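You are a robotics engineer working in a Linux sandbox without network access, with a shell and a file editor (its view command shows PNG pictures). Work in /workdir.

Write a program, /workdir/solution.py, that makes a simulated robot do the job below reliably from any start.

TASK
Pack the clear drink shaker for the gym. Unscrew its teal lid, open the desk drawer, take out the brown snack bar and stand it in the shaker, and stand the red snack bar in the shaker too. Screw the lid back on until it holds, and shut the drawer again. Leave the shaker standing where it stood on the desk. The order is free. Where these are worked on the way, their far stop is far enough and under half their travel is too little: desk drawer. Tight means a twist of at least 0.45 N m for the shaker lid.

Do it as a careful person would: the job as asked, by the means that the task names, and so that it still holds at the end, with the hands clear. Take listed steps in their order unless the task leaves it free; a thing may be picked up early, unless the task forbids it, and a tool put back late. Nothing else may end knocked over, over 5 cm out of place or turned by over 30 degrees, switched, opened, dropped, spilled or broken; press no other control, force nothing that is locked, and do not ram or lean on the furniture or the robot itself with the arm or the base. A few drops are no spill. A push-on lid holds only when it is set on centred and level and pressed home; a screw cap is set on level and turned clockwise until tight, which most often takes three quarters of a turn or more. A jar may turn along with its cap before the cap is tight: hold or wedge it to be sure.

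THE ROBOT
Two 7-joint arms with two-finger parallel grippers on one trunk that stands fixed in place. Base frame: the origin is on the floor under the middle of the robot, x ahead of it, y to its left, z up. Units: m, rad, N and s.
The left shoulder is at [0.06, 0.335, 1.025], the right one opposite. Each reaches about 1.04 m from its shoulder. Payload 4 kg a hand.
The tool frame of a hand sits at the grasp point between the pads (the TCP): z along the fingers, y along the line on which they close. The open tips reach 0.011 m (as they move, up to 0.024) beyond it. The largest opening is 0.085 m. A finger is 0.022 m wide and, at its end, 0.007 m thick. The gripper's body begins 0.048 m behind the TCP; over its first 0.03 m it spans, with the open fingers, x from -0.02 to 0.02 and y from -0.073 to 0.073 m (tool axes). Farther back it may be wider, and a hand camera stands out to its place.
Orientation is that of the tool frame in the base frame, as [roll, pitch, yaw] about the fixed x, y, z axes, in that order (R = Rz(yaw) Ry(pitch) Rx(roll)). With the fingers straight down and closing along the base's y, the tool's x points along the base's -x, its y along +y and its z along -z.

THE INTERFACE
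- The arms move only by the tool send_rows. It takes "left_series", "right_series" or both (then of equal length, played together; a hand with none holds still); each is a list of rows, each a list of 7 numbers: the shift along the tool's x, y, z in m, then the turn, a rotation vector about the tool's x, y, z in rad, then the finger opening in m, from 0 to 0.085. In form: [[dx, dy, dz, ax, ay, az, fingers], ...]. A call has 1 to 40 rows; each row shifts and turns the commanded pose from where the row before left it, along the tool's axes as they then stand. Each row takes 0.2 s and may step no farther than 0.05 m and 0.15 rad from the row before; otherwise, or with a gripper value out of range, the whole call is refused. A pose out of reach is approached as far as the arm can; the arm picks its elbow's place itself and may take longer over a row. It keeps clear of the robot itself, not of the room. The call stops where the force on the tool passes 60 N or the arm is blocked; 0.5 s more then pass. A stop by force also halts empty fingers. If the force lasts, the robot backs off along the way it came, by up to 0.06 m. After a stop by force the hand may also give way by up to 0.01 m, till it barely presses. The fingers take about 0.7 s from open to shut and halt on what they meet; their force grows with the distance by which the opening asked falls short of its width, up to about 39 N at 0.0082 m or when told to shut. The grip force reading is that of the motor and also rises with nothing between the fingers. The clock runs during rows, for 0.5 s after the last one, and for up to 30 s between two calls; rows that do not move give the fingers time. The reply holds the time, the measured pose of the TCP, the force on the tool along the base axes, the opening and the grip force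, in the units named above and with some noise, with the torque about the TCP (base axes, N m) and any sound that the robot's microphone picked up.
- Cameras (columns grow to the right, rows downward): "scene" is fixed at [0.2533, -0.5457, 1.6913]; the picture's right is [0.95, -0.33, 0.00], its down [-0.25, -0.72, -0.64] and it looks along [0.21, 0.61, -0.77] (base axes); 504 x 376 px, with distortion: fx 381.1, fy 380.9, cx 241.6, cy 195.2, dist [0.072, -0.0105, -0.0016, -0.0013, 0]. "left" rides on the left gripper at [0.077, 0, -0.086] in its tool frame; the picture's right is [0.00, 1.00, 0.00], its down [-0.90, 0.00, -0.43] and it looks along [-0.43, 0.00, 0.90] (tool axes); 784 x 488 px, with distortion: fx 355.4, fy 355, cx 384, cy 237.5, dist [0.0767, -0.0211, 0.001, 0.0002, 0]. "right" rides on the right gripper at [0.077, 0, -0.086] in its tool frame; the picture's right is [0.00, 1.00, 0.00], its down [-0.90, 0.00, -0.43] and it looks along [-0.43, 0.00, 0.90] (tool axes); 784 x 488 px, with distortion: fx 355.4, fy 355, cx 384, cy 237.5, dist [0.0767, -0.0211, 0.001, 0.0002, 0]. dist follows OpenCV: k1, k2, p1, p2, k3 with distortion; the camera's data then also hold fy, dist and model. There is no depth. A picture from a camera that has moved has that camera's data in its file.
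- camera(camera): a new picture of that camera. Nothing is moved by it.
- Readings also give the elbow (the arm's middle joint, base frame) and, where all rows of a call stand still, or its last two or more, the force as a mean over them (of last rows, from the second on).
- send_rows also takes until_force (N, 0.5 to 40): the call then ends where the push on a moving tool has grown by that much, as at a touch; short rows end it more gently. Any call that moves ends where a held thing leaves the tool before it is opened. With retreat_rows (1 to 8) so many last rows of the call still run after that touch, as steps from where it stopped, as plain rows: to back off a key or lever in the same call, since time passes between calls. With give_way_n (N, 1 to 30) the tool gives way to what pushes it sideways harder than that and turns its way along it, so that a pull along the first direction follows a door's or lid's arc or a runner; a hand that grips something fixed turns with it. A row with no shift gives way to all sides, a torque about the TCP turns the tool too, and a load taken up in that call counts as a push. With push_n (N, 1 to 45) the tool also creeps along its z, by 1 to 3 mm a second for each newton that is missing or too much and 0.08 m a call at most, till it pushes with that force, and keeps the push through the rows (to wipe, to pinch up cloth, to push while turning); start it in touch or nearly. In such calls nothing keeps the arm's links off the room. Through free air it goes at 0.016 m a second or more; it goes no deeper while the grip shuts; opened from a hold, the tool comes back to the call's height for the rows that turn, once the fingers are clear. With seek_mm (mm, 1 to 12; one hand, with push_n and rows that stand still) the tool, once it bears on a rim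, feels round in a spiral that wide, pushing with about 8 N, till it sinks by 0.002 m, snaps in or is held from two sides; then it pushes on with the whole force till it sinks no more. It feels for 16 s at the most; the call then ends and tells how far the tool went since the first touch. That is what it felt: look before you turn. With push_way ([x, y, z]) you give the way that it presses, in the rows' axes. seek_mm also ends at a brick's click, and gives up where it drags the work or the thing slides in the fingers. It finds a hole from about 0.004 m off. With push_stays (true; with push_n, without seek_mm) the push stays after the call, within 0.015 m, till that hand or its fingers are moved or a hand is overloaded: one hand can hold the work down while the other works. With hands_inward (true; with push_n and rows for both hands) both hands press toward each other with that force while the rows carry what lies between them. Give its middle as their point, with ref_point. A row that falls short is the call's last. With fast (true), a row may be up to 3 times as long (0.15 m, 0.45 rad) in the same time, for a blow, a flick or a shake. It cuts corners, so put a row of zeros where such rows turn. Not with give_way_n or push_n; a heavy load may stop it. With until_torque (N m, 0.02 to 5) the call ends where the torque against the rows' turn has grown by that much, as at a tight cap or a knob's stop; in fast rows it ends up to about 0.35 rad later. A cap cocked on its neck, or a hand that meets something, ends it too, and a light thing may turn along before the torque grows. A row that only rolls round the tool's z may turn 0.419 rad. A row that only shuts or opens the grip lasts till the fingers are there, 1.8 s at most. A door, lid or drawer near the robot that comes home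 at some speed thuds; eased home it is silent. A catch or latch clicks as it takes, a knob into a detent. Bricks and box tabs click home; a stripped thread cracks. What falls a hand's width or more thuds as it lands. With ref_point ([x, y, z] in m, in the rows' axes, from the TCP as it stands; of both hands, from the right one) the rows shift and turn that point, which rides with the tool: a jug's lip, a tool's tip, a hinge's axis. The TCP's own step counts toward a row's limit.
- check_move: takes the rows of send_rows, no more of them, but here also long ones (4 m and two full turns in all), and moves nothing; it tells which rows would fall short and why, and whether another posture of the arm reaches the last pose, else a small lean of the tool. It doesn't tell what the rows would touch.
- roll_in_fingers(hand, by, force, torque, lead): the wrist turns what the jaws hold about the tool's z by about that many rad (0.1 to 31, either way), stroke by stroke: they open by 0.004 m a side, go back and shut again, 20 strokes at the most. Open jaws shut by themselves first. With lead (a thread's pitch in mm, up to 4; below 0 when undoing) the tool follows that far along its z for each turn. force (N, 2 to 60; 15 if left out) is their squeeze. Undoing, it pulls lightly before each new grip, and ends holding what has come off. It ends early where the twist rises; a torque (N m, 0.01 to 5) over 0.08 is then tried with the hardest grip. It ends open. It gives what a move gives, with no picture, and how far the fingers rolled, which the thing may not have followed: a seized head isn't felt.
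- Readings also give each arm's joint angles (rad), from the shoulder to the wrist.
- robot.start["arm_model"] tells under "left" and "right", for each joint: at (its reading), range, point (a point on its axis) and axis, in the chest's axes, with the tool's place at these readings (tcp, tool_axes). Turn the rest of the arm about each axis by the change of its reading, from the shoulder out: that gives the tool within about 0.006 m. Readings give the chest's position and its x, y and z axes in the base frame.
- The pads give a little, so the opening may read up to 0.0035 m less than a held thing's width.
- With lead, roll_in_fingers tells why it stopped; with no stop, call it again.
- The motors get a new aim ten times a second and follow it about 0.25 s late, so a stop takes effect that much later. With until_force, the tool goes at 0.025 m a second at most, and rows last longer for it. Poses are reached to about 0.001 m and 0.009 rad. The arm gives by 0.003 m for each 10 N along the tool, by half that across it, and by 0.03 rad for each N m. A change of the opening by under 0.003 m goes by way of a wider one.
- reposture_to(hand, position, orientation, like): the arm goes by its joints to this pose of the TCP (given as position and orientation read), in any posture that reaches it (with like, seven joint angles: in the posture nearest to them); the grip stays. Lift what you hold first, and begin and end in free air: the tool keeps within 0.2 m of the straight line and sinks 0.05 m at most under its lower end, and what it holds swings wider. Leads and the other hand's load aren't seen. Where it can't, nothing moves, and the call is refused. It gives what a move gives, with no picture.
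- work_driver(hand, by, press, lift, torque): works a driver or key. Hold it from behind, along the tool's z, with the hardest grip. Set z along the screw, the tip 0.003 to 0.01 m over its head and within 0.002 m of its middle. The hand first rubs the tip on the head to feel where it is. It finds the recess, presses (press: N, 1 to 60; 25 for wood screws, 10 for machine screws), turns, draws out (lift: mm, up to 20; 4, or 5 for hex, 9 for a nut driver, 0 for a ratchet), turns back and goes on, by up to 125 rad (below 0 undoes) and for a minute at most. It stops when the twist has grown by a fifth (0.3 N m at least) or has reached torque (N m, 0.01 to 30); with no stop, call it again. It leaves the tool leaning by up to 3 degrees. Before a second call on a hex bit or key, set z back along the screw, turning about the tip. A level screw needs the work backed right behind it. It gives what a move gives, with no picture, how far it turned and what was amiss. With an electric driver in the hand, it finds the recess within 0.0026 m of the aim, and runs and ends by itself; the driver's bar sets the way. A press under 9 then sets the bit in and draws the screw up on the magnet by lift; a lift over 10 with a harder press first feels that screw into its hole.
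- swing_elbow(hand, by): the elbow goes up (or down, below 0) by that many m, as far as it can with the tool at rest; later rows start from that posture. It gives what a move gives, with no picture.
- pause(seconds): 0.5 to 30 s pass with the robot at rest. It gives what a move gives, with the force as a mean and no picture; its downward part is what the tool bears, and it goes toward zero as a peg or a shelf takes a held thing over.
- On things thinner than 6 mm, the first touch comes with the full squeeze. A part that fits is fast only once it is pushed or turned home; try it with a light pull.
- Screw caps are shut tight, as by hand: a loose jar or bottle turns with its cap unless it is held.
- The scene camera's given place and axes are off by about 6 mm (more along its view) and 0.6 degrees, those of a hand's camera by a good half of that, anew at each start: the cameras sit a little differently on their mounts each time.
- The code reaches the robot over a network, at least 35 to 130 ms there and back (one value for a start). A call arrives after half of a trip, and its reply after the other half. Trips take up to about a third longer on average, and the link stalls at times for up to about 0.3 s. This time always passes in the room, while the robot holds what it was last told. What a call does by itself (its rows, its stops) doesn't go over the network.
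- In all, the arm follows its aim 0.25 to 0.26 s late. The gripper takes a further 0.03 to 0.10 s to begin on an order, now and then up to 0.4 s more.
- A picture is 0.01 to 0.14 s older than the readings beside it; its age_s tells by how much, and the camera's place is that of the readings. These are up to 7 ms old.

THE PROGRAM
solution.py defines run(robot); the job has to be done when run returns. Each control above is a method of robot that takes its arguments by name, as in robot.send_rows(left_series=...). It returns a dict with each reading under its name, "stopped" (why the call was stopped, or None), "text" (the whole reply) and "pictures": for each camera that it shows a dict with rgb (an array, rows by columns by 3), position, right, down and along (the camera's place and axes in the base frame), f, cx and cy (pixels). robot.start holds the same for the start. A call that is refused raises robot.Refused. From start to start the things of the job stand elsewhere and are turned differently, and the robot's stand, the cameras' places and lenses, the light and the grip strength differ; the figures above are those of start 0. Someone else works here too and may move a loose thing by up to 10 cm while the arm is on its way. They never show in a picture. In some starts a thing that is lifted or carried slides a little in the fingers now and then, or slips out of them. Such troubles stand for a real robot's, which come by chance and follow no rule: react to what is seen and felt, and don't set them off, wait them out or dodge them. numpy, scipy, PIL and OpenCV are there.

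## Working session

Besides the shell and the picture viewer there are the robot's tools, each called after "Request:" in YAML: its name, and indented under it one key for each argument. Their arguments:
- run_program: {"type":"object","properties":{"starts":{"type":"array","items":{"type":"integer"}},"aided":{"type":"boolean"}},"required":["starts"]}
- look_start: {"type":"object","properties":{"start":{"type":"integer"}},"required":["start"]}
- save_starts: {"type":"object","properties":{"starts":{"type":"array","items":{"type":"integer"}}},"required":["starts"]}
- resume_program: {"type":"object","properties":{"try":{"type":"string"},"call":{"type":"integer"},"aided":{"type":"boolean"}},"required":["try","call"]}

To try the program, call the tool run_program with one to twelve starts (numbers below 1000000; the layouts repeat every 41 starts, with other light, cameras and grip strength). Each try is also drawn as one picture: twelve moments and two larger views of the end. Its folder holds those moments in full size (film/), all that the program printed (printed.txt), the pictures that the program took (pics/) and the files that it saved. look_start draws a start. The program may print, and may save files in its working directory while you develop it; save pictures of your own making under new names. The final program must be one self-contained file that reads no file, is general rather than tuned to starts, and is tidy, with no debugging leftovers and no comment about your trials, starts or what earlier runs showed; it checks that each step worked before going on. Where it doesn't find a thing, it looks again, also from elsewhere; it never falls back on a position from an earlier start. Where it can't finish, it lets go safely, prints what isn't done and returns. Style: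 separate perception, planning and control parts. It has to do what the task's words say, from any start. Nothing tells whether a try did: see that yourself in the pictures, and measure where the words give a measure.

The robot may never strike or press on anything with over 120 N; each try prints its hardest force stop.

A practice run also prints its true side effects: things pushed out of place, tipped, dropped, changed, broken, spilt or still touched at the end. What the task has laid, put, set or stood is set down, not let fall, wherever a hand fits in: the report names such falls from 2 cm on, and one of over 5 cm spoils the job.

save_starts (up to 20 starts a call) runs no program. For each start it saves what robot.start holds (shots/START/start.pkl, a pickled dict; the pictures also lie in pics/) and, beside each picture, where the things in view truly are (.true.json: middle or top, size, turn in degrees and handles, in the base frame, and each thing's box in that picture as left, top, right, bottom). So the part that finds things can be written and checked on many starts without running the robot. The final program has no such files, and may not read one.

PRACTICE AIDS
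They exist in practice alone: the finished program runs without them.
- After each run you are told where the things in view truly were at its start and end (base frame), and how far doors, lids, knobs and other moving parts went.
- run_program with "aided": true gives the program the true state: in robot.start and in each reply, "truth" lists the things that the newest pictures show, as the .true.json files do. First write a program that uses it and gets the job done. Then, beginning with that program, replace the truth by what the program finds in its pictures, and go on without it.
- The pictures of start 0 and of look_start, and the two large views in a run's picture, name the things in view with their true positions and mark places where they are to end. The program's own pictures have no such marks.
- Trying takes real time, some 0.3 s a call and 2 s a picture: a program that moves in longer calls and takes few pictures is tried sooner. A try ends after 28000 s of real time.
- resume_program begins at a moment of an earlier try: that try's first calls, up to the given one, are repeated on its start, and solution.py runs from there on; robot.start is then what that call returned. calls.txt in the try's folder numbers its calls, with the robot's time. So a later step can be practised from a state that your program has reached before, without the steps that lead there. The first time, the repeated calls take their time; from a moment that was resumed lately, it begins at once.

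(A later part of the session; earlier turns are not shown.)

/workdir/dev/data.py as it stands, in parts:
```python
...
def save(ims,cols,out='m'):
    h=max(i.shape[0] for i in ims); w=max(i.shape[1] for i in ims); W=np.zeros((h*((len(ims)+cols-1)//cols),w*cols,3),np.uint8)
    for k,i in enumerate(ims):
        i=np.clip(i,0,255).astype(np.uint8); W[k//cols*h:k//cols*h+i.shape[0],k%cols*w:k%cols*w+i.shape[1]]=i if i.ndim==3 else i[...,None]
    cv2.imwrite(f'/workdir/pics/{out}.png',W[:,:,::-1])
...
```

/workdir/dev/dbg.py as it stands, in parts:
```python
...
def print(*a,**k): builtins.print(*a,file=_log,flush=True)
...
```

```bash
cd /workdir && cat src/c_plan.py
```

```text
# ================================================================ planning

class Chain:
    """Kinematics of one arm, for many postures at once."""

    def __init__(self, model, chest):
        self.limits = np.array(model["range"])
        self.zero = np.array(model["at"])
        self.points = np.array(model["point"]) + chest
        self.axes = unit(model["axis"])
        self.cross = np.array([np.cross(np.eye(3), axis) for axis in self.axes])
        self.tool = pose(np.array(model["tcp"]) + chest, turn(turn_of(np.array(model["tool_axes"]).T)))
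        tool, points, axes = (a[0] for a in self.frames(np.zeros((1, 7))))
        self.signs = np.sign(axes[np.arange(7), [2, 1, 2, 1, 2, 1, 2]])
        self.upright = tool[:3, :3]
        self.shoulder = np.array([*points[0, :2], points[1, 2]])
        self.upper, self.fore, self.hand = np.diff([*points[[1, 3, 5], 2], tool[2, 3]])

    def frames(self, q):
        """Tool frames, joint points and joint axes."""
        n = len(q)
        rot, shift = np.tile(np.eye(3), (n, 1, 1)), np.zeros((n, 3))
        points, axes = np.empty((n, 7, 3)), np.empty((n, 7, 3))
        for i, k in enumerate(self.cross):
            points[:, i] = rot @ self.points[i] + shift
            axes[:, i] = rot @ self.axes[i]
            angle = (q[:, i] - self.zero[i])[:, None, None]
            rot = rot @ (np.eye(3) + np.sin(angle) * k + (1 - np.cos(angle)) * (k @ k))
            shift = points[:, i] - rot @ self.points[i]
        tool = np.tile(np.eye(4), (n, 1, 1))
        tool[:, :3, :3], tool[:, :3, 3] = rot, shift
        return tool @ self.tool, points, axes

    def track(self, goals, q, rounds=3):
        """The nearest postures that reach the goals, and which of them do."""
        for i in range(rounds + 1):
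            tool, points, axes = self.frames(q)
            twist = np.cross(tool[:, :3, :3], goals[:, :3, :3], axis=1).sum(2) / 2
            error = np.hstack([goals[:, :3, 3] - tool[:, :3, 3], 0.3 * twist])
            if i == rounds:
                return q, np.linalg.norm(error, axis=1) < 0.002
            rows = np.concatenate([np.cross(axes, tool[:, None, :3, 3] - points), 0.3 * axes], axis=2)
            normal = np.swapaxes(rows, 1, 2) @ rows + 1e-4 * np.eye(6)
            step = (rows @ np.linalg.solve(normal, error[..., None]))[..., 0]
            step /= np.maximum(1.0, np.abs(step).max(1, keepdims=True) / 0.3)
            q = np.clip(q + step, self.limits[:, 0], self.limits[:, 1])

    def postures(self, goals, swivels=(0.0, 0.5, -0.5, 1.0, -1.0)):
        """Postures with the elbow on the upper side for each goal, and the goal's index for each posture."""
        line = goals[:, :3, 3] - self.hand * goals[:, :3, 2] - self.shoulder
        span = np.linalg.norm(line, axis=1)
        index = np.flatnonzero((span < self.upper + self.fore - 0.004) & (span > 0.25))
        if not len(index):
            return np.empty((0, 7)), index
        swivel = np.tile(swivels, len(index))[:, None]
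        index = np.repeat(index, len(swivels))
        line, span = line[index], span[index, None]
        along = line / span
        side = unit(np.cross(UP, along) + 1e-9)
        out = np.cos(swivel) * np.cross(along, side) + np.sin(swivel) * side
        part = (span ** 2 + self.upper ** 2 - self.fore ** 2) / (2 * span)
        elbow = part * along + np.sqrt(self.upper ** 2 - part ** 2) * out
        a, b = unit(elbow), unit(line - elbow)
        hinge = unit(np.cross(a, b))
        inner = np.stack([np.cross(hinge, a), hinge, a], axis=2)
        outer = np.stack([np.cross(hinge, b), hinge, b], axis=1) @ goals[index, :3, :3] @ self.upright.T
        bend = np.arccos((a * b).sum(1))
        q = np.vstack([np.column_stack([self._zyz(inner, s), bend, self._zyz(outer, t)])
                       for s in (1, -1) for t in (1, -1)]) * self.signs
        index = np.tile(index, 4)
        keep = (self.slack(q) > 0.05).all(1)
        q, reached = self.track(goals[index[keep]], q[keep], 4)
        return q[reached], index[keep][reached]

    @staticmethod
    def _zyz(m, sign):
        return np.column_stack([np.arctan2(sign * m[:, 1, 2], sign * m[:, 0, 2]),
                                sign * np.arccos(np.clip(m[:, 2, 2], -1, 1)),
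                                np.arctan2(sign * m[:, 2, 1], -sign * m[:, 2, 0])])

    def slack(self, q):
        return np.minimum(q - self.limits[:, 0], self.limits[:, 1] - q)

    def strain(self, q):
        """Grows near the joints' ends and near a straight elbow or wrist."""
        near_end = np.clip(1 - self.slack(q) / [0.6, 0.4, 0.6, 0.5, 0.6, 0.4, 0.6], 0, None)
        return 3 * (near_end ** 2).sum(1) + 0.6 * np.clip(1 - np.abs(q[:, 5]) / 0.35, 0, None)


# Balls (x, y, z, radius) that cover the hand, in the tool frame.
HAND_BALLS = np.array([
    [0, 0.016, -0.07, 0.026], [0, -0.016, -0.07, 0.026], [0, 0.048, -0.065, 0.026], [0, -0.048, -0.065, 0.026],
    [0, 0, -0.115, 0.042], [0, 0, -0.16, 0.046], [0, 0, -0.21, 0.046], [0, 0, -0.26, 0.046], [0, 0, -0.31, 0.055],
    [0.083, 0, -0.102, 0.028], [0.062, 0.022, -0.17, 0.034], [0.062, -0.022, -0.17, 0.034], [-0.05, 0, -0.11, 0.022]])


def finger_balls(opening):
    return np.array([[0, side * (opening / 2 + out), z, radius] for side in (1, -1)
                     for out, z, radius in ((0.003, 0.004, 0.010), (0.012, -0.028, 0.016))])


def shaker_balls():
    return np.array([[0, 0, z, SHAKER_RADIUS] for z in (0.035, 0.068, 0.102, 0.135)])


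def lid_balls():
    return np.column_stack([ring(0.027, LID_HEIGHT / 2, 6), np.full(6, 0.012)])


def bar_balls():
    return np.array([[x, 0, 0, 0.015] for x in np.linspace(-0.048, 0.048, 5)])


def placed(frame, balls):
    return np.column_stack([carry(frame, balls[:, :3]), balls[:, 3]])


def arm_balls(chain, q, extra):
    """Centres (postures by balls by 3) and radii of the balls that cover an arm with its fingers and load."""
    tool, points, _ = chain.frames(q)
    own = np.vstack([HAND_BALLS, extra])
    centres = [np.einsum("nij,kj->nki", tool[:, :3, :3], own[:, :3]) + tool[:, None, :3, 3]]
    for first, second, shares in ((1, 3, (0.42, 0.56, 0.7, 0.85, 1.0)), (3, 5, (0.2, 0.4, 0.6, 0.8))):
        centres.append(np.stack([points[:, first] + s * (points[:, second] - points[:, first]) for s in shares], 1))
    return np.concatenate(centres, 1), np.concatenate([own[:, 3], np.full(9, 0.052)])


def box_distance(points, low, high):
    beyond = np.maximum(np.subtract(low, points), np.subtract(points, high))
    return np.linalg.norm(np.maximum(beyond, 0), axis=-1) + np.minimum(beyond.max(-1), 0)


def post_distance(points, middle, radius, bottom, top):
    radial = np.linalg.norm(points[..., :2] - middle, axis=-1)
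    return box_distance(np.stack([radial, points[..., 2]], -1), (-9, bottom), (radius, top))


class Room:
    """What the arms keep clear of: the robot's stand, the desk with all on it, and the drawer."""

    def __init__(self):
        self.desk = None
        self.pulled = 0.0
        self.things = {}
        self.decoys = []
        self.clutter = np.empty((0, 3))
        self.surveyed = False

    def distance(self, points, ignore=()):
        found = [box_distance(points, *PLATE),
                 post_distance(points, (-0.05, 0), 0.04, 0, 2.0), post_distance(points, (0, 0), 0.1, 0, 0.7),
                 *(post_distance(points, (0.06, side), 0.055, 0.7, 1.07) for side in (0.33, -0.33)),
                 points[..., 0] + 0.22, 0.92 - np.abs(points[..., 1])]
        if self.desk is None:
            found.append(points[..., 2] - 1.0)
        else:
            p = carry(inverse(self.desk), points)
            front = DRAWER_FRONT - (0.0 if "drawer" in ignore else self.pulled)
            outer, top = DRAWER_HALF + DRAWER_WALL, DESK_TOP if self.surveyed else DESK_TOP + LID_TOP
            case = np.minimum(box_distance(p, (DRAWER_FRONT, -0.6, 0), (0.45, 0.5, 0.75)),
                              box_distance(p, (front, -outer, 0.62), (0, outer, DRAWER_RIM)))
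            hollow = box_distance(p, (front + DRAWER_WALL, -DRAWER_HALF, DRAWER_FLOOR), (0.1, DRAWER_HALF, 2))
            found += [np.maximum(case, -hollow),
                      box_distance(p, (DESK_EDGE - 0.004, -0.73, DESK_LIP[1]), (0.45, 0.62, top)),
                      box_distance(p, (DESK_LIP[0], -0.73, DESK_LIP[1]), (0.45, 0.62, 0.745)),
                      box_distance(p, (0.21, -0.34, 0.75), (0.45, 0.05, 0.81)), 0.40 - p[..., 0],
                      post_distance(p, LAMP, 0.13, 0.75, 1.2), post_distance(p, LAMP, 0.24, 1.17, 1.55)]
        for name, balls in self.things.items():
            if name not in ignore:
                found.append(ball_distance(points, balls))
        return np.min(found, axis=0)

    def crowding(self, points):
        """From 0 to 1: how near the nearest of some points comes to the small things in the drawer."""
        apart = np.linalg.norm(np.reshape(points, (-1, 1, 3)) - self.clutter, axis=2).min(initial=1.0)
        return max(0.0, 1 - apart / 0.018)


def ball_distance(points, balls):
    square = (points ** 2).sum(-1)[..., None] + (balls[:, :3] ** 2).sum(-1) - 2 * points @ balls[:, :3].T
    return (np.sqrt(np.maximum(square, 0)) - balls[:, 3]).min(-1)


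# Joint moves keep the fingers from pointing up by more than this.
FINGER_RISE = 0.04


class Planner:
    """Finds postures and paths for one arm in the room."""

    def __init__(self, chain, room):
        self.chain, self.room = chain, room
        self.random = np.random.default_rng(0)

    def clearance(self, q, extra, other=None, ignore=()):
        centres, radii = arm_balls(self.chain, q, extra)
        distance = self.room.distance(centres, ignore)
        if other is not None:
            distance = np.minimum(distance, ball_distance(centres, other))
        return (distance - radii).min(1)

    def follow(self, routes, q, extra, other=None, ignore=(), margin=0.004):
        """Cost (infinite where it fails) and end posture of following straight legs through each route's poses."""
        q, worst = q.copy(), np.zeros(len(q))
        alive = np.arange(len(q))
        for leg in range(max(1, routes.shape[1] - 1)):
            a, b = routes[:, leg], routes[:, min(leg + 1, routes.shape[1] - 1)]
            if not len(alive):
                break
            length = np.linalg.norm((b - a)[alive, :3, 3], axis=1).max()
            angle = np.linalg.norm(turn_of(np.swapaxes(a[alive, :3, :3], 1, 2) @ b[alive, :3, :3]), axis=1).max()
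            count = int(np.ceil(max(length / 0.035, angle / 0.2)))
            for share in np.linspace(0, 1, count + 1)[min(leg, 1):]:
                if not len(alive):
                    break
                q[alive], reached = self.chain.track(blend(a[alive], b[alive], share), q[alive])
                free = self.clearance(q[alive], extra, other, ignore)
                cost = self.chain.strain(q[alive]) + 1.5 * np.clip(1 - free / 0.04, 0, None) ** 2
                worst[alive] = np.maximum(worst[alive], cost)
                alive = alive[reached & (free > margin) & (self.chain.slack(q[alive]) > 0.08).all(1)]
        cost = np.full(len(q), np.inf)
        cost[alive] = worst[alive]
        return cost, q

    def rank(self, routes, prices, near, extra, other=None, ignore=(), margin=0.004):
        """For each route the cost, first posture and last posture of the best way to follow it."""
        routes = np.asarray(routes)
        q, index = self.chain.postures(routes[:, 0])
        q, index = (values[routes[index, 0, 2, 2] < FINGER_RISE] for values in (q, index))
        best = np.full(len(routes), np.inf)
        first, last = np.zeros((len(routes), 7)), np.zeros((len(routes), 7))
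        if len(q):
            cost, end = self.follow(routes[index], q, extra, other, ignore, margin)
            _, points, _ = self.chain.frames(q)
            cost += np.asarray(prices)[index] + 0.05 * np.abs(q - near).sum(1) + 1.5 * (1.45 - points[:, 3, 2])
            for k in np.argsort(-cost):
                best[index[k]], first[index[k]], last[index[k]] = cost[k], q[k], end[k]
        return best, first, last

    def transit(self, start, goal, extra, other, ignore=()):
        """Postures to pass through, by joint moves, from start to goal; None where no clear way is found."""
        ends = np.array([start, goal])
        end_tools = self.chain.frames(ends)[0]
        end_tips = end_tools[:, :3, 3]
        end_room = self.clearance(ends, extra, other, ignore)

        def clear(a, b):
            """Which joint moves keep their distance; near the two ends less distance will do."""
            share = np.linspace(0, 1, 2 + int(np.abs(b - a).max() / 0.07))[1:, None]
            q = (a[:, None] * (1 - share) + b[:, None] * share).reshape(-1, 7)
            tools = self.chain.frames(q)[0]
            tips = tools[:, :3, 3]
            away = np.linalg.norm(tips[:, None] - end_tips, axis=2)
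            wanted = np.minimum(0.04, (end_room - 0.003 + 0.15 * away).min(1))
            good = self.clearance(q, extra, other, ignore) > wanted
            good &= tips[:, 2] > min(end_tips[:, 2].min(), 0.9) - 0.02
            good &= tools[:, 2, 2] < max(FINGER_RISE, end_tools[:, 2, 2].max() + 0.01)
            return good.reshape(len(a), -1).all(1)

        def nearest(nodes, q):
            return np.linalg.norm(q[:, None] - nodes, axis=2).argmin(1)

        if clear(ends[:1], ends[1:])[0]:
            return [goal]
        trees = [[[start]], [[goal]]]
        for attempt in range(50):
            grown, far = trees[attempt % 2], trees[1 - attempt % 2]
            nodes, far_nodes = (np.array([way[-1] for way in tree]) for tree in (grown, far))
            wish = start + self.random.random((40, 1)) * (goal - start)
            wish += (0.35 + 0.02 * attempt) * self.random.standard_normal((40, 7))
            wish = np.clip(wish, self.chain.limits[:, 0] + 0.15, self.chain.limits[:, 1] - 0.15)
            parent = nearest(nodes, wish)
            step = wish - nodes[parent]
            new = nodes[parent] + unit(step) * self.random.uniform(0.2, 0.8, (40, 1))
            good = clear(nodes[parent], new) & (self.chain.slack(new) > 0.1).all(1)
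            if not good.any():
                continue
            ways = [grown[p] + [q] for p, q in zip(parent[good], new[good])]
            grown += ways
            partner = nearest(far_nodes, new[good])
            linked = clear(new[good], far_nodes[partner])
            joined = [way + far[p][::-1] for way, p, ok in zip(ways, partner, linked) if ok]
            if joined:
                way = np.array(min(joined, key=lambda w: np.linalg.norm(np.diff(w, axis=0), axis=1).sum()))
                way, kept = way[::-1] if attempt % 2 else way, []
                while len(way) > 1:
                    direct = clear(np.tile(way[0], (len(way) - 1, 1)), way[1:])
                    way = way[1 + np.flatnonzero(direct).max(initial=0):]
                    kept.append(way[0])
                return kept
        return None


def tip_reach(opening):
    """How far the fingertips stand beyond the TCP."""
    return 0.024 - 0.013 * (opening / WIDE) ** 2.2


def tip_corners(opening):
    """The outer corners of the fingertips, in the tool frame."""
    return box((-0.011, 0.011), (-opening / 2 - 0.007, opening / 2 + 0.007), (tip_reach(opening),))


def drawer_reach(desk):
    """How far the drawer can come out before its front meets the robot's plate."""
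    outer = DRAWER_HALF + DRAWER_WALL
    for pulled in np.arange(0.0, DRAWER_TRAVEL + 0.001, 0.002):
        front = [(DRAWER_FRONT - pulled, y, 0.72) for y in np.linspace(-outer, outer, 80)]
        front += [HANDLE + (-pulled - 0.006, y, 0.04) for y in (-0.055, 0.055)]
        if box_distance(carry(desk, front), *PLATE).min() < 0.002:
            return pulled
    return DRAWER_TRAVEL


def handle_routes(desk, pulled, goal):
    """Ways to take the drawer by its handle and slide it, with their prices."""
    routes, prices = [], []
    for tilt, lean, roll in itertools.product(deg([52, 60, 70, 80]), deg([0, 15, -15, 30, -30]), deg([90, -90])):
        grip = desk @ pose(HANDLE - [pulled, 0, 0], aim(0, tilt, roll)) @ spin(y=lean) @ pose([0, 0, -0.015])
        end = shifted(grip, (pulled - goal) * desk[:3, 0])
        routes.append([shifted(grip, -0.05 * desk[:3, 0]), grip, end, backed(end, 0.025)])
        prices.append(abs(lean) + abs(tilt - deg(70)))
    return routes, prices


def panel_routes(desk, pulled, goal):
    """Ways to take the drawer by the top of its front panel and slide it, with their prices."""
    routes, prices = [], []
    for side, lean, roll in itertools.product((-0.22, -0.1, 0.05, 0.2), deg([0, 25, -25, 45, -45]), deg([90, -90])):
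        place = [DRAWER_FRONT + DRAWER_WALL / 2 - pulled, side, DRAWER_RIM]
        grip = desk @ pose(place, aim(0, 0, roll)) @ spin(y=lean)
        end = shifted(grip, (pulled - goal) * desk[:3, 0])
        routes.append([shifted(grip, 0.06 * UP), grip, end, shifted(end, 0.06 * UP)])
        prices.append(abs(lean))
    return routes, prices


def viewpoints(target, azimuths, slopes, distances):
    """Tool poses from which the hand's camera looks down at a point."""
    camera = inverse(pose(CAMERA_PLACE) @ spin(y=CAMERA_PITCH))
    return [[backed(pose(target, aim(azimuth, np.pi / 2 - slope, roll)), distance) @ camera]
            for azimuth, slope, distance, roll in itertools.product(azimuths, slopes, distances, (0, np.pi))]


def over_desk(desk, point):
    """How far a point lies outside the desk's front edge."""
    return max(0.0, DESK_EDGE + 0.05 - carry(inverse(desk), point)[0])


def shaker_grip(shaker, azimuth):
    return pose(shaker[:3, 3] + SHAKER_WAIST * UP, aim(azimuth, deg(87))) @ pose([0, 0, -0.001])


def work_poses(side, tips):
    """Tool poses at which the hand on one side can hold the shaker for the other, its mouth tipped toward that one."""
    return [pose([x, y, 0.90], aim(-side * azimuth, deg(87))) @ spin(z=side * tip)
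            for x, y, azimuth, tip in itertools.product((0.5, 0.58, 0.66, 0.74), (-0.14, 0, 0.14, 0.28),
                                                        deg([15, 40, 65]), tips)]


def lid_grip(lid, azimuth, tilt=0.0, roll=0.0):
    """A grip across the lid, whose frame is at the middle of its lower edge."""
    axes = aim(azimuth, tilt, roll)
    height = 0.005 + tip_reach(2 * LID_RADIUS) * np.cos(tilt) + 0.011 * np.sin(tilt)
    return lid @ pose([0, 0, height] - 0.004 * np.sin(tilt) * level(azimuth), axes)


def bar_grip(bar, surface, opening, tilt, along, roll, skew, lean):
    """A grip across the width of a lying bar, whose x points to the end that stays free.

    A hand that leans to one side, as it must beside a wall, also keeps to that side as far as its opening allows.
    """
    axes = turn(lean * bar[:3, 0]) @ aim(heading(bar[:3, 0]) + skew, tilt, roll)
    place = carry(bar, [along, -0.008 * np.sign(lean), 0]) - 0.014 * axes[:, 2]
    place[2] = surface + 0.003 - (np.vstack([tip_corners(opening), tip_corners(BAR_WIDTH)]) @ axes[2]).min()
    return pose(place, axes)


def bar_grips(room, bar, surface, opening, skews, leans):
    """Grips across a lying bar: for each the bar's frame, the tool's pose and a price."""
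    grips = []
    tips = box((-0.011, 0.011), (-opening / 2 - 0.004, -0.022, 0.022, opening / 2 + 0.004), (tip_reach(opening),))
    for end, tilt, along, roll, skew, lean in itertools.product(
            (0, np.pi), deg([0, 15, 30, 42, 52, 60, 67]), (-0.012, -0.024, -0.034), (0, np.pi), deg(skews), deg(leans)):
        grip = bar_grip(bar @ spin(z=end), surface, opening, tilt, along, roll, skew, lean)
        price = 0.4 * abs(tilt) + 10 * abs(along + 0.026) + 3 * abs(skew) + 8 * abs(lean)
        grips.append((bar @ spin(z=end), grip, price + 5 * room.crowding(carry(grip, tips))))
    return grips


def fingertip_at(point, axes):
    """The tool pose at which the lowest edge of the shut fingertips is at a point."""
    return pose(point - tip_reach(0) * axes[:, 2] + 0.011 * np.sign(axes[2, 0].round(3)) * axes[:, 0], axes)


def drag_shifts(room, name, bar):
    """Shifts that bring a lying bar toward the desk's front or the drawer's open middle, the best first."""
    place = carry(inverse(room.desk), bar[:3, 3])
    goal = ((DRAWER_FRONT - room.pulled + DESK_LIP[0]) / 2, -0.1) if place[2] < DRAWER_RIM else (DESK_EDGE + 0.1, 0.0)
    onward = np.sign(goal[0] - place[0]) * room.desk[:3, 0]
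    outline = carry(bar, box(np.linspace(-0.06, 0.06, 9), (-0.015, 0.015), (0,)))

    def distance(shift):
        return np.linalg.norm((goal - (place + shift @ room.desk[:3, :3])[:2]) * (1, 0.5))

    def prospect(shift):
        """How far the shifted bar is from the goal, and how crowded its further way."""
        return distance(shift) + 0.04 * room.crowding([outline + shift + length * onward for length in (0.01, 0.03)])

    options = []
    ways = ((0, 0.085), (25, 0.07), (-25, 0.07), (60, 0.055), (-60, 0.055), (90, 0.055))
    for half, (angle, longest), share in itertools.product((0, np.pi), ways, (0.3, 0.5, 1.0)):
        shift = share * longest * level(heading(bar[:3, 0]) + half + deg(angle))
        swept = np.array([outline + part * shift for part in (0.4, 0.8, 1.15)])
        gain = max(measure(0 * shift) - measure(shift) for measure in (distance, prospect))
        if gain > 0.003 and room.distance(swept[-1], (name,)).min() > 0.004:
            options.append((prospect(shift) + 0.08 * room.crowding(swept), shift))
    return [shift for _, shift in sorted(options, key=lambda option: option[0])]


def drag_routes(desk, bar, shift):
    """Ways to set the shut fingertips on a bar and draw it along, with their prices.

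    They bear on the bar's far shoulder, since a bar drawn sideways by its middle rolls. A flat hand steepens as it
    comes out from under the desk, to clear the drawer's front.
    """
    routes, prices = [], []
    for along, slant, tilt, roll in itertools.product(
            (-0.038, 0.0, 0.038), deg([0, 25, -25, 50, -50]), deg([3, 25, 45, 55, 62, 66, 69, 72]), (0, np.pi)):
        point = carry(bar, [along, -0.014 * unit(shift) @ bar[:3, 1], 0]) + BAR_THICK / 2 * UP
        azimuth, steeper = heading(desk[:3, 0]) + slant, 2.5 * (tilt > deg(60)) * max(0.0, -shift @ desk[:3, 0])
        touch = fingertip_at(point, aim(azimuth, tilt, roll))
        end = fingertip_at(point + shift, aim(azimuth, tilt - steeper, roll))
        above, after = shifted(touch, 0.004 * UP), shifted(end, 0.004 * UP)
        routes.append([shifted(backed(above, 0.1), 0.008 * UP), above, end, after, backed(after, 0.05)])
        prices.append(0.3 * abs(tilt - 0.6) + 0.3 * abs(slant) + 20 * abs(along - 0.025 * unit(shift) @ bar[:3, 0]))
    return routes, prices


def level_frames(held, shoulder, spot, pitch, flips):
    """Frames for a held thing at a spot, pitched and flipped, with the fingers pointing about away from a shoulder."""
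    frames = []
    for flip, slant in itertools.product(flips, deg([0, 40, -40])):
        lying = spin(y=pitch) @ spin(x=flip)
        yaw = heading(spot - shoulder) - heading((lying @ inverse(held))[:3, 2]) + slant
        frames.append(pose(spot) @ spin(z=yaw) @ lying)
    return frames


def fin_grip(overlap):
    """In a bar's frame: the tool pointing at its free end, closing on its thickness, the tips so far over it."""
    return pose([BAR_LENGTH / 2 + tip_reach(0) - overlap, 0, 0], np.array([[0, 0, -1], [1, 0, 0], [0, -1, 0]]))


def slide_in(shaker, height, flip):
    """Tool poses that bring a bar held by its fin into the tipped shaker, its foot so high over the axis."""
    axis = shaker[:3, 2]
    upper = unit(UP - axis[2] * axis)
    reach = BAR_LENGTH - BAR_FIN + tip_reach(0)
    route = []
    for depth, foot, hand in ((-0.025, height, height), (0.06, height, height), (reach + 0.011, height - 0.006, 0.0)):
        tip = carry(shaker, [0, 0, SHAKER_RIM - depth]) + foot * upper
        z = unit(-reach * axis + (foot - hand) * upper)
        x = unit(np.cross(flip * upper, z))
        route.append(pose(tip - reach * z, np.column_stack([x, np.cross(z, x), z])))
    return route
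```

```bash
cd /workdir && sed -n 95,150p runs/045_start247/calls.txt | tr '\n' ';'; ls runs/045_start247/pics | grep png | sort -n | sed -n 10,30p | tr '\n' ' '; cat dev/hook.py; cat dev/sm2; ls dev
```

```text
95 214.6 s send_rows;96 216.4 s send_rows;97 219.7 s reposture_to;98 222.9 s reposture_to;99 223.0 s camera;100 223.2 s camera;101 226.1 s send_rows;102 228.3 s reposture_to;103 231.0 s reposture_to;104 233.7 s reposture_to;105 236.5 s reposture_to;106 237.5 s send_rows;107 237.7 s camera;108 239.0 s send_rows;109 239.1 s camera;110 240.3 s send_rows;111 243.6 s send_rows;112 245.2 s send_rows;113 246.6 s send_rows;114 247.9 s send_rows;115 250.3 s reposture_to;116 252.5 s reposture_to;117 253.7 s send_rows;118 257.0 s reposture_to;119 257.9 s send_rows;120 261.5 s send_rows;121 263.4 s send_rows;122 264.6 s send_rows;123 265.5 s send_rows;124 266.7 s send_rows;125 267.9 s send_rows;126 268.8 s send_rows;127 270.6 s send_rows;128 271.9 s send_rows;129 272.8 s send_rows;130 274.2 s send_rows;131 275.6 s send_rows;132 277.7 s send_rows;133 280.8 s reposture_to;134 283.7 s reposture_to;135 286.6 s reposture_to;136 289.7 s reposture_to;137 291.0 s send_rows;138 293.2 s reposture_to;139 296.4 s reposture_to;140 299.6 s reposture_to;141 300.4 s send_rows;142 300.6 s camera;143 302.2 s send_rows;144 305.5 s reposture_to;145 308.9 s reposture_to;146 312.2 s reposture_to;147 314.7 s reposture_to;148 317.1 s reposture_to;149 319.6 s reposture_to;150 322.1 s reposture_to;064_right.png 066_right.png 070_right.png 075_right.png 078_right.png 107_right.png 126_left.png 127_right.png 135_left.png 138_left.png 175_left.png 185_left.png 189_left.png 191_left.png 193_left.png 196_left.png 201_scene.png 213_left.png 214_right.png 219_right.png 221_right.png 
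import pickle, time, builtins, sys, traceback
_log=open('log.txt','a')
def print(*a,**k): builtins.print(*a,file=_log,flush=True)
np.set_printoptions(precision=4, suppress=True, linewidth=200)
LAST={'reply':{},'truth':None,'n':0,'t':time.process_time()}
TNAME={'red bar':'snack bar','brown bar':'snack bar','shaker':'drink shaker','lid':'shaker lid'}
def where(n=2):
    names=[f.name for f in traceback.extract_stack()[:-n] if hasattr(Job,f.name) and f.name not in('run','attempt','succeeds','view','__init__','park')]
    return '/'.join(names[-2:])
def mm(v): return '('+' '.join('%.1f'%(1000*x) for x in np.ravel(v))+')'
_call=Arm.call
def call(self,name,**k):
    LAST['n']+=1; dt=time.process_time()-LAST['t']
    if dt>6: print('   cpu %.0f s'%dt,where())
    real=getattr(self.robot,name)
    class R:
        Refused=self.robot.Refused
    def spy(**kk):
        r=real(**kk); LAST['truth']=r.get('truth'); LAST['reply']=r; return r
    rb=self.robot; self.robot=R; setattr(R,name,spy)
    try: r=_call(self,name,**k)
    except Trouble as t:
        if 'like' in k:
            q=self.joints+np.linspace(0,1,9)[:,None]*(np.array(k['like'])-self.joints); c,r=arm_balls(self.chain,q,np.empty((0,4))); tips=self.chain.frames(q)[0][:,:3,3]
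            print('   !! from',self.hand,self.joints.round(2),'to',np.round(k['like'],2),'other %.3f'%(ball_distance(c,self.other.balls(bare=True))-r).min(),'room %.3f'%(self.room.distance(c)-r).min(),'z',tips[[0,4,8],2].round(2),'xy',tips[8,:2].round(2))
        print(LAST['n'],'!!',where(),t,'|',(LAST['reply'].get('stopped') or '')[:150]); raise
    finally: self.robot=rb; LAST['t']=time.process_time()
    h=self.hand; snd=[x for x in r['text'].split('\n') if x.lower().startswith(('sound','heard','micro'))]
    rows=k.get(h+'_series'); still=rows and not np.any(np.array(rows)[:,:6])
    F=np.linalg.norm(self.read('force'))
    if r['stopped'] or snd or F>12 or (still and rows[0][6]==0) or VERBOSE and name!='camera' or 'until_torque' in k:
        print(LAST['n'],h[0],where(),mm(self.tool[:3,3]),'F',self.read('force'),'Mz %.2f'%(self.read('wrist_torque')@self.tool[:3,2]),'w %.1f'%(1000*self.width),(r['stopped'] or '').replace('stopped in row','row').replace('the force on the tool','F').replace(' hand)',')').split(' changed by')[0][:70],*snd)
    for a in (self,self.other):
        if a.thing and LAST['truth']:
            mid=(a.tool@a.held)@np.array([0,0,{'shaker':.084,'lid':.01}.get(a.thing,0),1])
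            c=[t for t in LAST['truth'] if t['name']==TNAME[a.thing]]
            if c:
                t=min(c,key=lambda t:np.linalg.norm(t['centre']-mid[:3])); e=a.tool[:3,:3].T@(t['centre']-mid[:3]); key=(a.hand,a.thing,a.held.tobytes())
                if np.linalg.norm(e)<.08 and (key not in LAST or np.linalg.norm(LAST[key]-e)>.0025):
                    print(LAST['n'],'  ','SLID' if key in LAST else 'held',a.hand[0],a.thing,mm(e),'tilt',t['tilt'],where(),'F',a.read('force'),a.other.read('force')); LAST[key]=e
    seen=LAST.setdefault('seen',{}); busy={TNAME[a.thing] for a in (self,self.other) if a.thing}
    if 'drink shaker' in busy: busy|={'shaker lid','snack bar'}
    for t in LAST['truth'] or []:
        nm=t['name']
        if nm=='snack bar':
            if abs(t['centre'][2]-.79)>.008: continue
        elif nm not in('drink shaker','shaker lid') or nm=='shaker lid' and t['centre'][2]>.82: continue
        if nm in busy: seen.pop(nm,None); continue
        if nm in seen and np.linalg.norm(np.subtract(t['centre'],seen[nm][0]))>.004: print(LAST['n'],'   MOVED',nm,mm(np.subtract(t['centre'],seen[nm][0])),'since',seen[nm][1],h[0],name,where(),'hand at %.2f'%np.linalg.norm(self.tool[:3,3]-t['centre']))
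        seen[nm]=(t['centre'],LAST['n'])
    for nm in busy: seen.pop(nm,None)
    return r
Arm.call=call
_picture=Arm.picture
def picture(self,camera=None):
    p=_picture(self,camera); f='v%03d_%s_%s'%(LAST['n'],camera or self.hand,where().replace('/','-'))
    cv2.imwrite(f+'.png',p['rgb'][:,:,::-1])
    j=LAST['job']
    pickle.dump(dict(picture={k:v for k,v in p.items() if k!='rgb'},truth=LAST['truth'],tool=self.tool,width=self.width,other=self.other.balls(),own=self.balls(),thing=self.thing,held=self.held,
        other_tool=self.other.tool,other_thing=self.other.thing,other_held=self.other.held,desk=j.room.desk,pulled=j.room.pulled,capped=j.capped,packed=list(j.packed)),open(f+'.pkl','wb'))
    return p
Arm.picture=picture
_attempt=Job.attempt
def attempt(self,step,*a):
    LAST['job']=self
    pass; print('==',step.__name__,*a,'call',LAST['n'],'t',self.arms[0].readings['clock'])
    ok=_attempt(self,step,*a)
    if not ok and STOP: raise SystemExit
    return ok
Job.attempt=attempt
def tget(name,near):
    c=[t for t in LAST['truth'] or [] if t['name']==name]
    return min(c,key=lambda t:np.linalg.norm(np.subtract(t['centre'],near)),default=None)
def spied(fn,name,key,h):
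    def f(*a,**k):
        out=fn(*a,**k); F=out[0] if isinstance(out,tuple) else out; info=LOG.get(key)
        if key=='bar': info=sorted([o[0] for o in info])[::-1][:2]
        t=F is not None and name and tget(name,F[:3,3]); e=''
        if t:
            E=carry(F,[0,0,h])-t['centre']; e=mm(E)
            if key=='bar': e=mm(E@F[:3,:3])+' %.0f deg'%np.degrees(wrap(heading(F[:3,0])-deg(t['yaw']),np.pi))
            if np.linalg.norm(E)>(.006 if 'close_in' in where() or key=='held' else .025): e+=' ERR'
        print(LAST['n'],'  see',fn.__name__,where(),'None' if F is None else e or mm(F[:3,3]),np.round(info,2),out[1] if isinstance(out,tuple) else '')
        return out
    return f
find_shaker=spied(find_shaker,'drink shaker','shaker',.084); shaker_in_fingers=spied(shaker_in_fingers,'drink shaker','held',.084)
find_lid=spied(find_lid,'shaker lid','lid',.0085); find_bar=spied(find_bar,'snack bar','bar',0); find_desk=spied(find_desk,None,'desk',0)
_bif=bar_in_fingers
def bar_in_fingers(*a):
    F=_bif(*a); t=F is not None and tget('snack bar',F[:3,3])
    print(LAST['n'],'  see fin',np.round(LOG['fin'],2),mm((F[:3,3]-t['centre'])@a[1][:3,:3]) if t else 'ERR'); return F
_feel=Arm.feel
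def feel(self,*r,**k):
    a=self.tool
    if k.get('step')==0.002:
        s,l=tget('drink shaker',a[:3,3]),tget('shaker lid',a[:3,3])
        if s and l: print('   HOVER lid-shaker',mm(np.subtract(l['centre'],s['centre'])),'tilt',s['tilt'],l['tilt'],'lid err',mm((a@self.held)[:2,3]-l['centre'][:2]))
    out=_feel(self,*r,**k)
    if 'until_torque' in k: print('   STROKE %.2f'%gap(a,self.tool)[1],out)
    return out
Arm.feel=feel
_st=Job.screw_tight
def screw_tight(self,*a):
    LOG['twist']=[]
    try: return _st(self,*a)
    finally: print('   TWIST',' '.join('%.2f'%x for x in LOG['twist']),'wound %.2f'%self.wound)
Job.screw_tight=screw_tight
_sb=Job.stand_by
def stand_by(self,arm):
    _sb(self,arm)
    if arm.thing: print(LAST['n'],'   STAND',arm.hand[0],arm.thing,'%.1f'%LOG['stand'],mm(carry(inverse(self.room.desk),(arm.tool@arm.held)[:3,3])))
Job.stand_by=stand_by
_bp=Job.bar_plan
def bar_plan(self,*a):
    P=_bp(self,*a); print(LAST['n'],'   PLAN',a[0],a[2],P and (P[0].hand[0],P[1],'lean %.0f'%np.degrees(np.arcsin(P[3][-1][2,1])),'tilt %.0f'%np.degrees(np.arccos(-P[3][-1][2,2])))); return P
Job.bar_plan=bar_plan
VERBOSE=False; STOP=False
_run=run
def run(robot):
    try: _run(robot)
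    except SystemExit: pass
    except Exception: print(traceback.format_exc())
#!/bin/bash
# shorter summary: leaves out small slides
/workdir/dev/sm $1 ${2:-130} | grep -v -e '!! from' -e 'cpu ' | awk -F'[()]' '/SLID/{split($2,a," "); if (a[1]*a[1]+a[2]*a[2]+a[3]*a[3]<150) next} /find_bar.*close_in.*ERR/{split($2,a," "); if (a[1]*a[1]+4*a[2]*a[2]<220) next} {print}' | uniq
grep -h STROKE /workdir/runs/$1_start*/log.txt | awk '{printf "%s%s ", $2, ($3=="True"?"T|":"")}'; echo; grep -c HOVER /workdir/runs/$1_start*/log.txt | cut -d: -f2 | tr '\n' ' '
base.py
brown.json
brown.pkl
bv.py
cache
cal.py
core.py
data.py
dbg.py
dry.py
e1.py
e10.py
e11.py
e12.py
e13.py
e14.py
e2.py
e20.py
e21.py
e22.py
e23.py
e24.py
e25.py
e26.py
e27.py
e28.py
e29.py
e3.py
e30.py
e31.py
e32.py
e33.py
e4.py
e5.py
e6.py
e7.py
e8.py
e9.py
ed.py
fake.py
feat.pkl
feat.py
hook.py
lg
mem.py
model.py
mont.py
o1
o2
p1.py
p2.py
p3.py
p30.py
p31.py
p32.py
p33.py
p34.py
p4.py
p5.py
ringfit.py
rv.py
sm
sm2
stub.py
t1.py
t2.py
t3.py
tb2.py
tbar.py
tcover.py
tdesk.py
th.py
tmeet.py
tsh.py
tstand.py
vb.py
wire.py
x1.py
x10.py
x11.py
x2.py
x3.py
x4.py
x5.py
x6.py
x7.py
x8.py
x9.py
```

```bash
cd /workdir && grep -n camera runs/045_start247/calls.txt | head -22 | cut -d: -f2 | tr '\n' ';'; echo; sed -n 76,98p runs/045_start247/calls.txt | tr '\n' ';'; cat dev/mont.py; python3 -c "
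from PIL import Image
fs='075_right 078_right 107_right 126_left 127_right 135_left'.split()
o=Image.new('RGB',(784*2,488*3))
for i,f in enumerate(fs): o.paste(Image.open(f'runs/045_start247/pics/{f}.png'),(784*(i%2),488*(i//2)))
o.resize((1176,1098)).save('/tmp/m.png')
"
```

```text
9 23.4 s camera;10 23.6 s camera;11 24.7 s camera;12 24.8 s camera;13 25.3 s camera;14 25.5 s camera;48 104.7 s camera;50 107.0 s camera;53 112.2 s camera;57 123.5 s camera;60 129.3 s camera;83 182.8 s camera;99 223.0 s camera;100 223.2 s camera;107 237.7 s camera;109 239.1 s camera;142 300.6 s camera;151 322.2 s camera;154 328.8 s camera;156 331.5 s camera;158 334.8 s camera;161 339.9 s camera;
76 171.7 s send_rows;77 173.5 s send_rows;78 176.3 s send_rows;79 177.9 s reposture_to;80 179.8 s reposture_to;81 181.7 s reposture_to;82 182.6 s send_rows;83 182.8 s camera;84 189.3 s send_rows;85 191.4 s send_rows;86 193.8 s send_rows;87 194.8 s send_rows;88 197.1 s send_rows;89 198.7 s send_rows;90 202.1 s reposture_to;91 205.3 s reposture_to;92 208.6 s reposture_to;93 210.6 s reposture_to;94 213.2 s send_rows;95 214.6 s send_rows;96 216.4 s send_rows;97 219.7 s reposture_to;98 222.9 s reposture_to;import sys
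from PIL import Image
out=sys.argv[1]; cols=int(sys.argv[2]); sc=float(sys.argv[3]); ims=[Image.open(f).convert('RGB') for f in sys.argv[4:]]
ims=[i.resize((int(i.width*sc),int(i.height*sc))) for i in ims]
w=max(i.width for i in ims);h=max(i.height for i in ims)
W=Image.new('RGB',(w*cols,h*((len(ims)+cols-1)//cols)))
for k,i in enumerate(ims): W.paste(i,((k%cols)*w,(k//cols)*h))
W.save(out)
```

View /tmp/m.png

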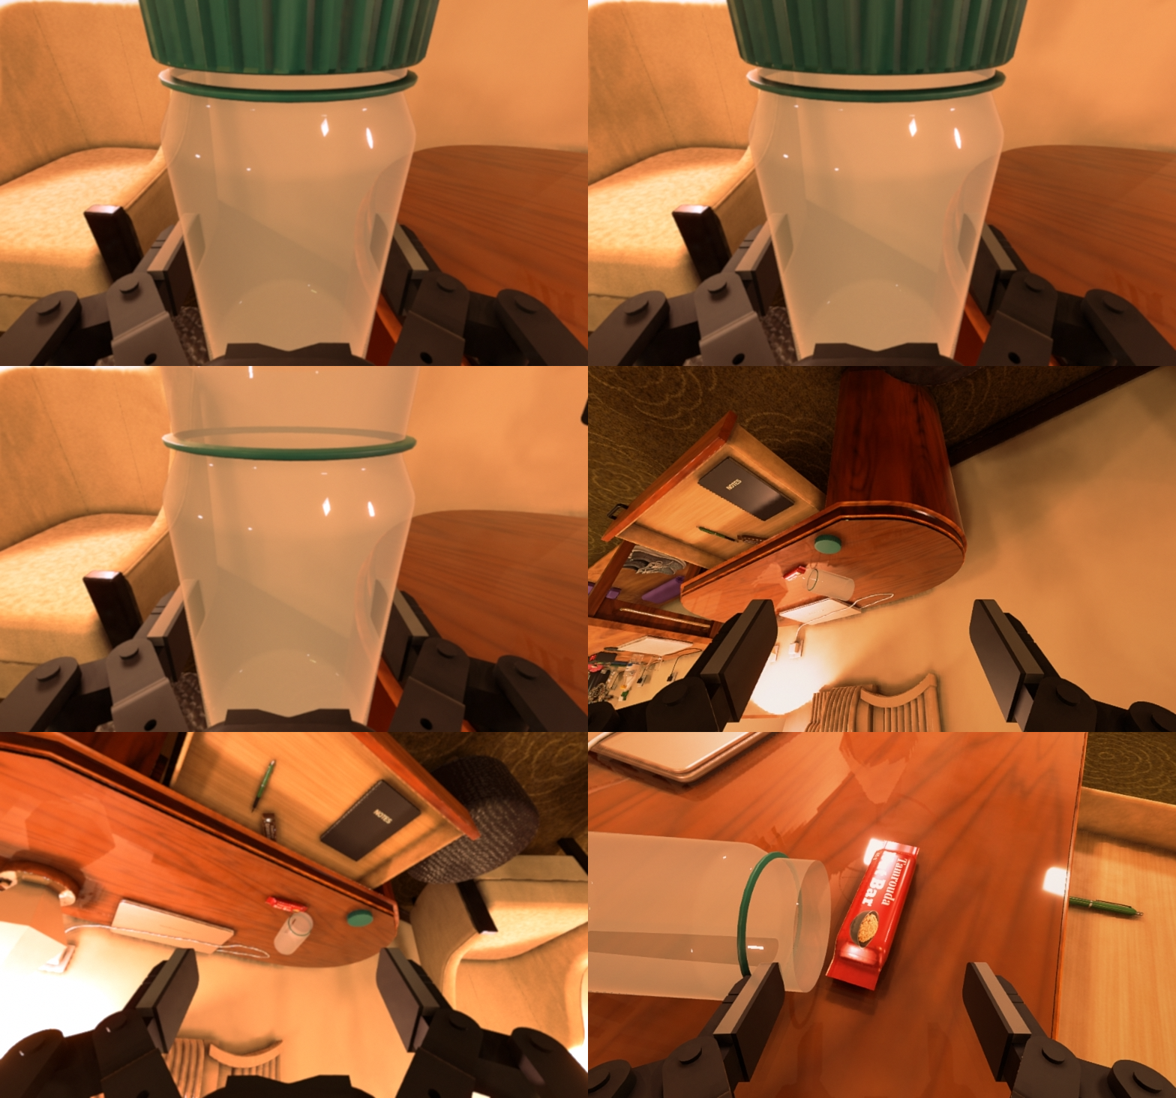

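```bash
cd /workdir && cat > dev/peek.py <<'E'
import numpy as np
def run(robot):
    s=robot.start
    print(s.get('stopped')); print(s['text'][:900])
    for c in ('scene','right','left'):
        r=robot.camera(camera=c)
        for t in r.get('truth',[]):
            if t['name']!='desk drawer': print(c,t['name'],t['centre'],t.get('tilt'),t.get('yaw'))
E
cp dev/peek.py solution.py
```

```text
(no output)
```

Request:
resume_program:
  try: "045_start247"
  call: 86
  aided: true

```text
start 247: the program ran to its end; ended at 194 s after 3 calls; force stops 0; side effects: shaker tipped; shaker was pushed out of place; shaker is still touched; shaker/cap is still touched; picture: runs/046_start247/film.png
truly, at the start (base frame, m): drink shaker middle [0.995, -0.027, 0.864], turned -72.0 degrees; desk drawer middle [0.895, -0.241, 0.661], slid to 0.0 (shut 0.0, open 0.3); snack bar middle [0.859, -0.173, 0.79], turned 100.0 degrees
truly, at the end (base frame, m): drink shaker middle [0.991, -0.029, 0.867], turned -75.0 degrees; desk drawer middle [0.595, -0.241, 0.661], slid to 0.3 (shut 0.0, open 0.3); snack bar middle [0.761, -0.297, 0.656], turned 36.0 degrees; snack bar middle [0.859, -0.173, 0.79], turned 100.0 degrees; shaker lid middle [0.854, 0.132, 0.933], turned -151.0 degrees; laptop charger cord middle [1.248, -0.295, 0.795]; laptop lid middle [1.206, -0.393, 0.795], turned to -0.0 degrees (shut 0.0, open 125.0); laptop middle [1.206, -0.393, 0.786], turned 0.0 degrees; notebook middle [0.6, -0.1, 0.652], turned 90.0 degrees
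truly, parts that move: desk drawer slides from 0 (shut) to 300 (open) mm: 0 at the start, 0 to 300 on the way, 300 at the end; laptop lid turns from 0 (shut) to 125 (open) degrees: -0 at the start, -0 to -0 on the way, -0 at the end
stopped in row 9 (right hand): the force on the tool changed by as much as was asked; the commanded pose now lies on the row's line, as far along as the tool got
clock: 193.8
left_position: [0.8487, 0.1329, 0.9415]
left_orientation: [-3.138, -0.524, -0.248]
left_force: [-0.1, 0.4, -0.1]
left_wrist_torque: [0.03, 0.01, 0.02]
left_width: 0.0757
left_gripper_force: 33.3
left_joint angles: [0.241, 0.974, -0.009, 0.761, 0.01, 0.881, 0.0]
left_elbow: [0.3991, 0.254, 1.2617]
right_position: [0.9912, -0.0307, 0.8488]
right_orientation: [3.077, -1.553, 0.368]
right_force: [-0.2, 0.6, 1.1]
right_wrist_torque: [0.04, -0.05, 0.0]
right_width: 0.0828
right_gripper_force: 33.0
right_joint angles: [0.316, 1.518, 0.016, 0.712, -0.019, -0.641, 0.002]
right_elbow: [0.4626, -0.2038, 1.0435]
right joints allow a turn about the tool's z of: [5.76, -6.283]
chest position: [-0.0001, 0.0001, 1.0247]
chest axes: [[1.0, 0.0, 0.0], [0.0, 1.0, 0.0], [0.0, 0.0, 1.0]]
stopped in row 9 (right hand): the force on the tool changed by as much as was asked; the commanded pose now 
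scene drink shaker [0.991, -0.029, 0.867] 40 -75.0
scene snack bar [0.761, -0.297, 0.656] 0 36.0
scene snack bar [0.859, -0.173, 0.79] 0 100.0
scene shaker lid [0.854, 0.132, 0.933] 38 -151.0
scene laptop charger cord [1.248, -0.295, 0.795] None None
scene laptop lid [1.206, -0.393, 0.795] None None
scene laptop [1.206, -0.393, 0.786] 0 0.0
scene notebook [0.6, -0.1, 0.652] 0 90.0
right drink shaker [0.991, -0.029, 0.867] 40 -75.0
right snack bar [0.761, -0.297, 0.656] 0 36.0
right snack bar [0.859, -0.173, 0.79] 0 100.0
right shaker lid [0.854, 0.132, 0.933] 38 -151.0
right laptop charger cord [1.248, -0.295, 0.795] None None
right laptop lid [1.206, -0.393, 0.795] None None
right laptop [1.206, -0.393, 0.786] 0 0.0
right notebook [0.6, -0.1, 0.652] 0 90.0
left drink shaker [0.991, -0.029, 0.867] 40 -75.0
left snack bar [0.761, -0.297, 0.656] 0 36.0
left snack bar [0.859, -0.173, 0.79] 0 100.0
left shaker lid [0.854, 0.132, 0.933] 38 -151.0
left laptop charger cord [1.248, -0.295, 0.795] None None
left laptop lid [1.206, -0.393, 0.795] None None
left laptop [1.206, -0.393, 0.786] 0 0.0
left notebook [0.6, -0.1, 0.652] 0 90.0
```

Request:
resume_program:
  try: "045_start247"
  call: 88
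  aided: true

```text
start 247: the program ran to its end; ended at 198 s after 3 calls; force stops 0; side effects: shaker tipped; shaker was pushed out of place; shaker is still touched; shaker/cap is still touched; picture: runs/047_start247/film.png
truly, at the start (base frame, m): drink shaker middle [0.995, -0.027, 0.864], turned -72.0 degrees; desk drawer middle [0.895, -0.241, 0.661], slid to 0.0 (shut 0.0, open 0.3); snack bar middle [0.859, -0.173, 0.79], turned 100.0 degrees
truly, at the end (base frame, m): drink shaker middle [0.956, -0.042, 0.858], turned -77.0 degrees; desk drawer middle [0.595, -0.241, 0.661], slid to 0.3 (shut 0.0, open 0.3); snack bar middle [0.761, -0.297, 0.656], turned 36.0 degrees; snack bar middle [0.859, -0.173, 0.79], turned 100.0 degrees; shaker lid middle [0.854, 0.132, 0.933], turned -151.0 degrees; notebook middle [0.6, -0.1, 0.652], turned 90.0 degrees; laptop charger cord middle [1.248, -0.295, 0.795]; laptop lid middle [1.206, -0.393, 0.795], turned to -0.0 degrees (shut 0.0, open 125.0); laptop middle [1.206, -0.393, 0.786], turned 0.0 degrees
truly, parts that move: desk drawer slides from 0 (shut) to 300 (open) mm: 0 at the start, 0 to 300 on the way, 300 at the end; laptop lid turns from 0 (shut) to 125 (open) degrees: -0 at the start, -0 to -0 on the way, -0 at the end
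None
clock: 197.1
left_position: [0.8487, 0.1329, 0.9414]
left_orientation: [-3.138, -0.524, -0.248]
left_force: [-0.1, 0.4, 0.0]
left_wrist_torque: [0.03, 0.01, 0.02]
left_width: 0.0757
left_gripper_force: 33.3
left_joint angles: [0.241, 0.974, -0.009, 0.761, 0.01, 0.881, 0.0]
left_elbow: [0.3991, 0.254, 1.2617]
right_position: [0.9344, -0.0489, 0.8518]
right_orientation: [3.127, -1.545, 0.319]
right_force: [-0.3, 0.7, 0.4]
right_wrist_torque: [0.02, -0.01, 0.01]
right_width: 0.0849
right_gripper_force: 0.0
right_joint angles: [0.314, 1.377, 0.005, 1.091, -0.012, -0.871, 0.003]
right_elbow: [0.4521, -0.2054, 1.1062]
right joints allow a turn about the tool's z of: [5.236, -5.411]
chest position: [-0.0001, 0.0001, 1.0247]
chest axes: [[1.0, 0.0, 0.0], [0.0, 1.0, 0.0], [0.0, 0.0, 1.0]]
scene drink shaker [0.956, -0.042, 0.858] 55 -77.0
scene snack bar [0.761, -0.297, 0.656] 0 36.0
scene snack bar [0.859, -0.173, 0.79] 0 100.0
scene shaker lid [0.854, 0.132, 0.933] 38 -151.0
scene notebook [0.6, -0.1, 0.652] 0 90.0
scene laptop charger cord [1.248, -0.295, 0.795] None None
scene laptop lid [1.206, -0.393, 0.795] None None
scene laptop [1.206, -0.393, 0.786] 0 0.0
right drink shaker [0.956, -0.042, 0.858] 55 -77.0
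right snack bar [0.761, -0.297, 0.656] 0 36.0
right snack bar [0.859, -0.173, 0.79] 0 100.0
right shaker lid [0.854, 0.132, 0.933] 38 -151.0
right notebook [0.6, -0.1, 0.652] 0 90.0
right laptop charger cord [1.248, -0.295, 0.795] None None
right laptop lid [1.206, -0.393, 0.795] None None
right laptop [1.206, -0.393, 0.786] 0 0.0
left drink shaker [0.956, -0.042, 0.858] 55 -77.0
left snack bar [0.761, -0.297, 0.656] 0 36.0
left snack bar [0.859, -0.173, 0.79] 0 100.0
left shaker lid [0.854, 0.132, 0.933] 38 -151.0
left notebook [0.6, -0.1, 0.652] 0 90.0
left laptop charger cord [1.248, -0.295, 0.795] None None
left laptop lid [1.206, -0.393, 0.795] None None
left laptop [1.206, -0.393, 0.786] 0 0.0
```

```bash
cd /workdir && cat > dev/peek.py <<'E'
import numpy as np
def run(robot):
    s=robot.start
    print(s.get('stopped'))
    for h in ('left','right'): print(h,*[s[f'{h}_{k}'] for k in ('position','orientation','force','wrist_torque','width')])
    done=set()
    for c in ('scene','right','left'):
        r=robot.camera(camera=c)
        for t in r.get('truth',[]):
            k=(t['name'],tuple(t['centre']))
            if k not in done and t['name'] in ('drink shaker','shaker lid','snack bar','desk pen','pen'): print(t['name'],t['centre'],t.get('tilt'),t.get('yaw')); done.add(k)
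E
cp dev/peek.py solution.py
```

```text
(no output)
```

Request:
resume_program:
  try: "045_start247"
  call: 83
  aided: true

```text
start 247: the program ran to its end; ended at 183 s after 3 calls; force stops 0; side effects: shaker was pushed out of place; shaker is still touched; shaker/cap is still touched; picture: runs/048_start247/film.png
truly, at the start (base frame, m): drink shaker middle [0.995, -0.027, 0.864], turned -72.0 degrees; desk drawer middle [0.895, -0.241, 0.661], slid to 0.0 (shut 0.0, open 0.3); snack bar middle [0.859, -0.173, 0.79], turned 100.0 degrees
truly, at the end (base frame, m): drink shaker middle [0.661, 0.281, 0.906], turned -50.0 degrees; desk drawer middle [0.595, -0.241, 0.661], slid to 0.3 (shut 0.0, open 0.3); snack bar middle [0.761, -0.297, 0.656], turned 36.0 degrees; snack bar middle [0.859, -0.173, 0.79], turned 100.0 degrees; shaker lid middle [0.852, 0.132, 0.932], turned -157.0 degrees; notebook middle [0.6, -0.1, 0.652], turned 90.0 degrees
truly, parts that move: desk drawer slides from 0 (shut) to 300 (open) mm: 0 at the start, 0 to 300 on the way, 300 at the end; laptop lid turns from 0 (shut) to 125 (open) degrees: -0 at the start, -0 to -0 on the way, -0 at the end
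None
left [0.849, 0.133, 0.9418] [-3.14, -0.522, -0.241] [0.3, -0.8, -0.1] [0.03, 0.01, 0.0] 0.0755
right [0.6584, 0.2795, 0.8985] [-3.137, -1.518, 0.691] [0.0, -0.6, -0.4] [0.0, -0.05, 0.0] 0.0811
drink shaker [0.661, 0.281, 0.906] 2 -50.0
snack bar [0.761, -0.297, 0.656] 0 36.0
snack bar [0.859, -0.173, 0.79] 0 100.0
shaker lid [0.852, 0.132, 0.932] 0 -157.0
```

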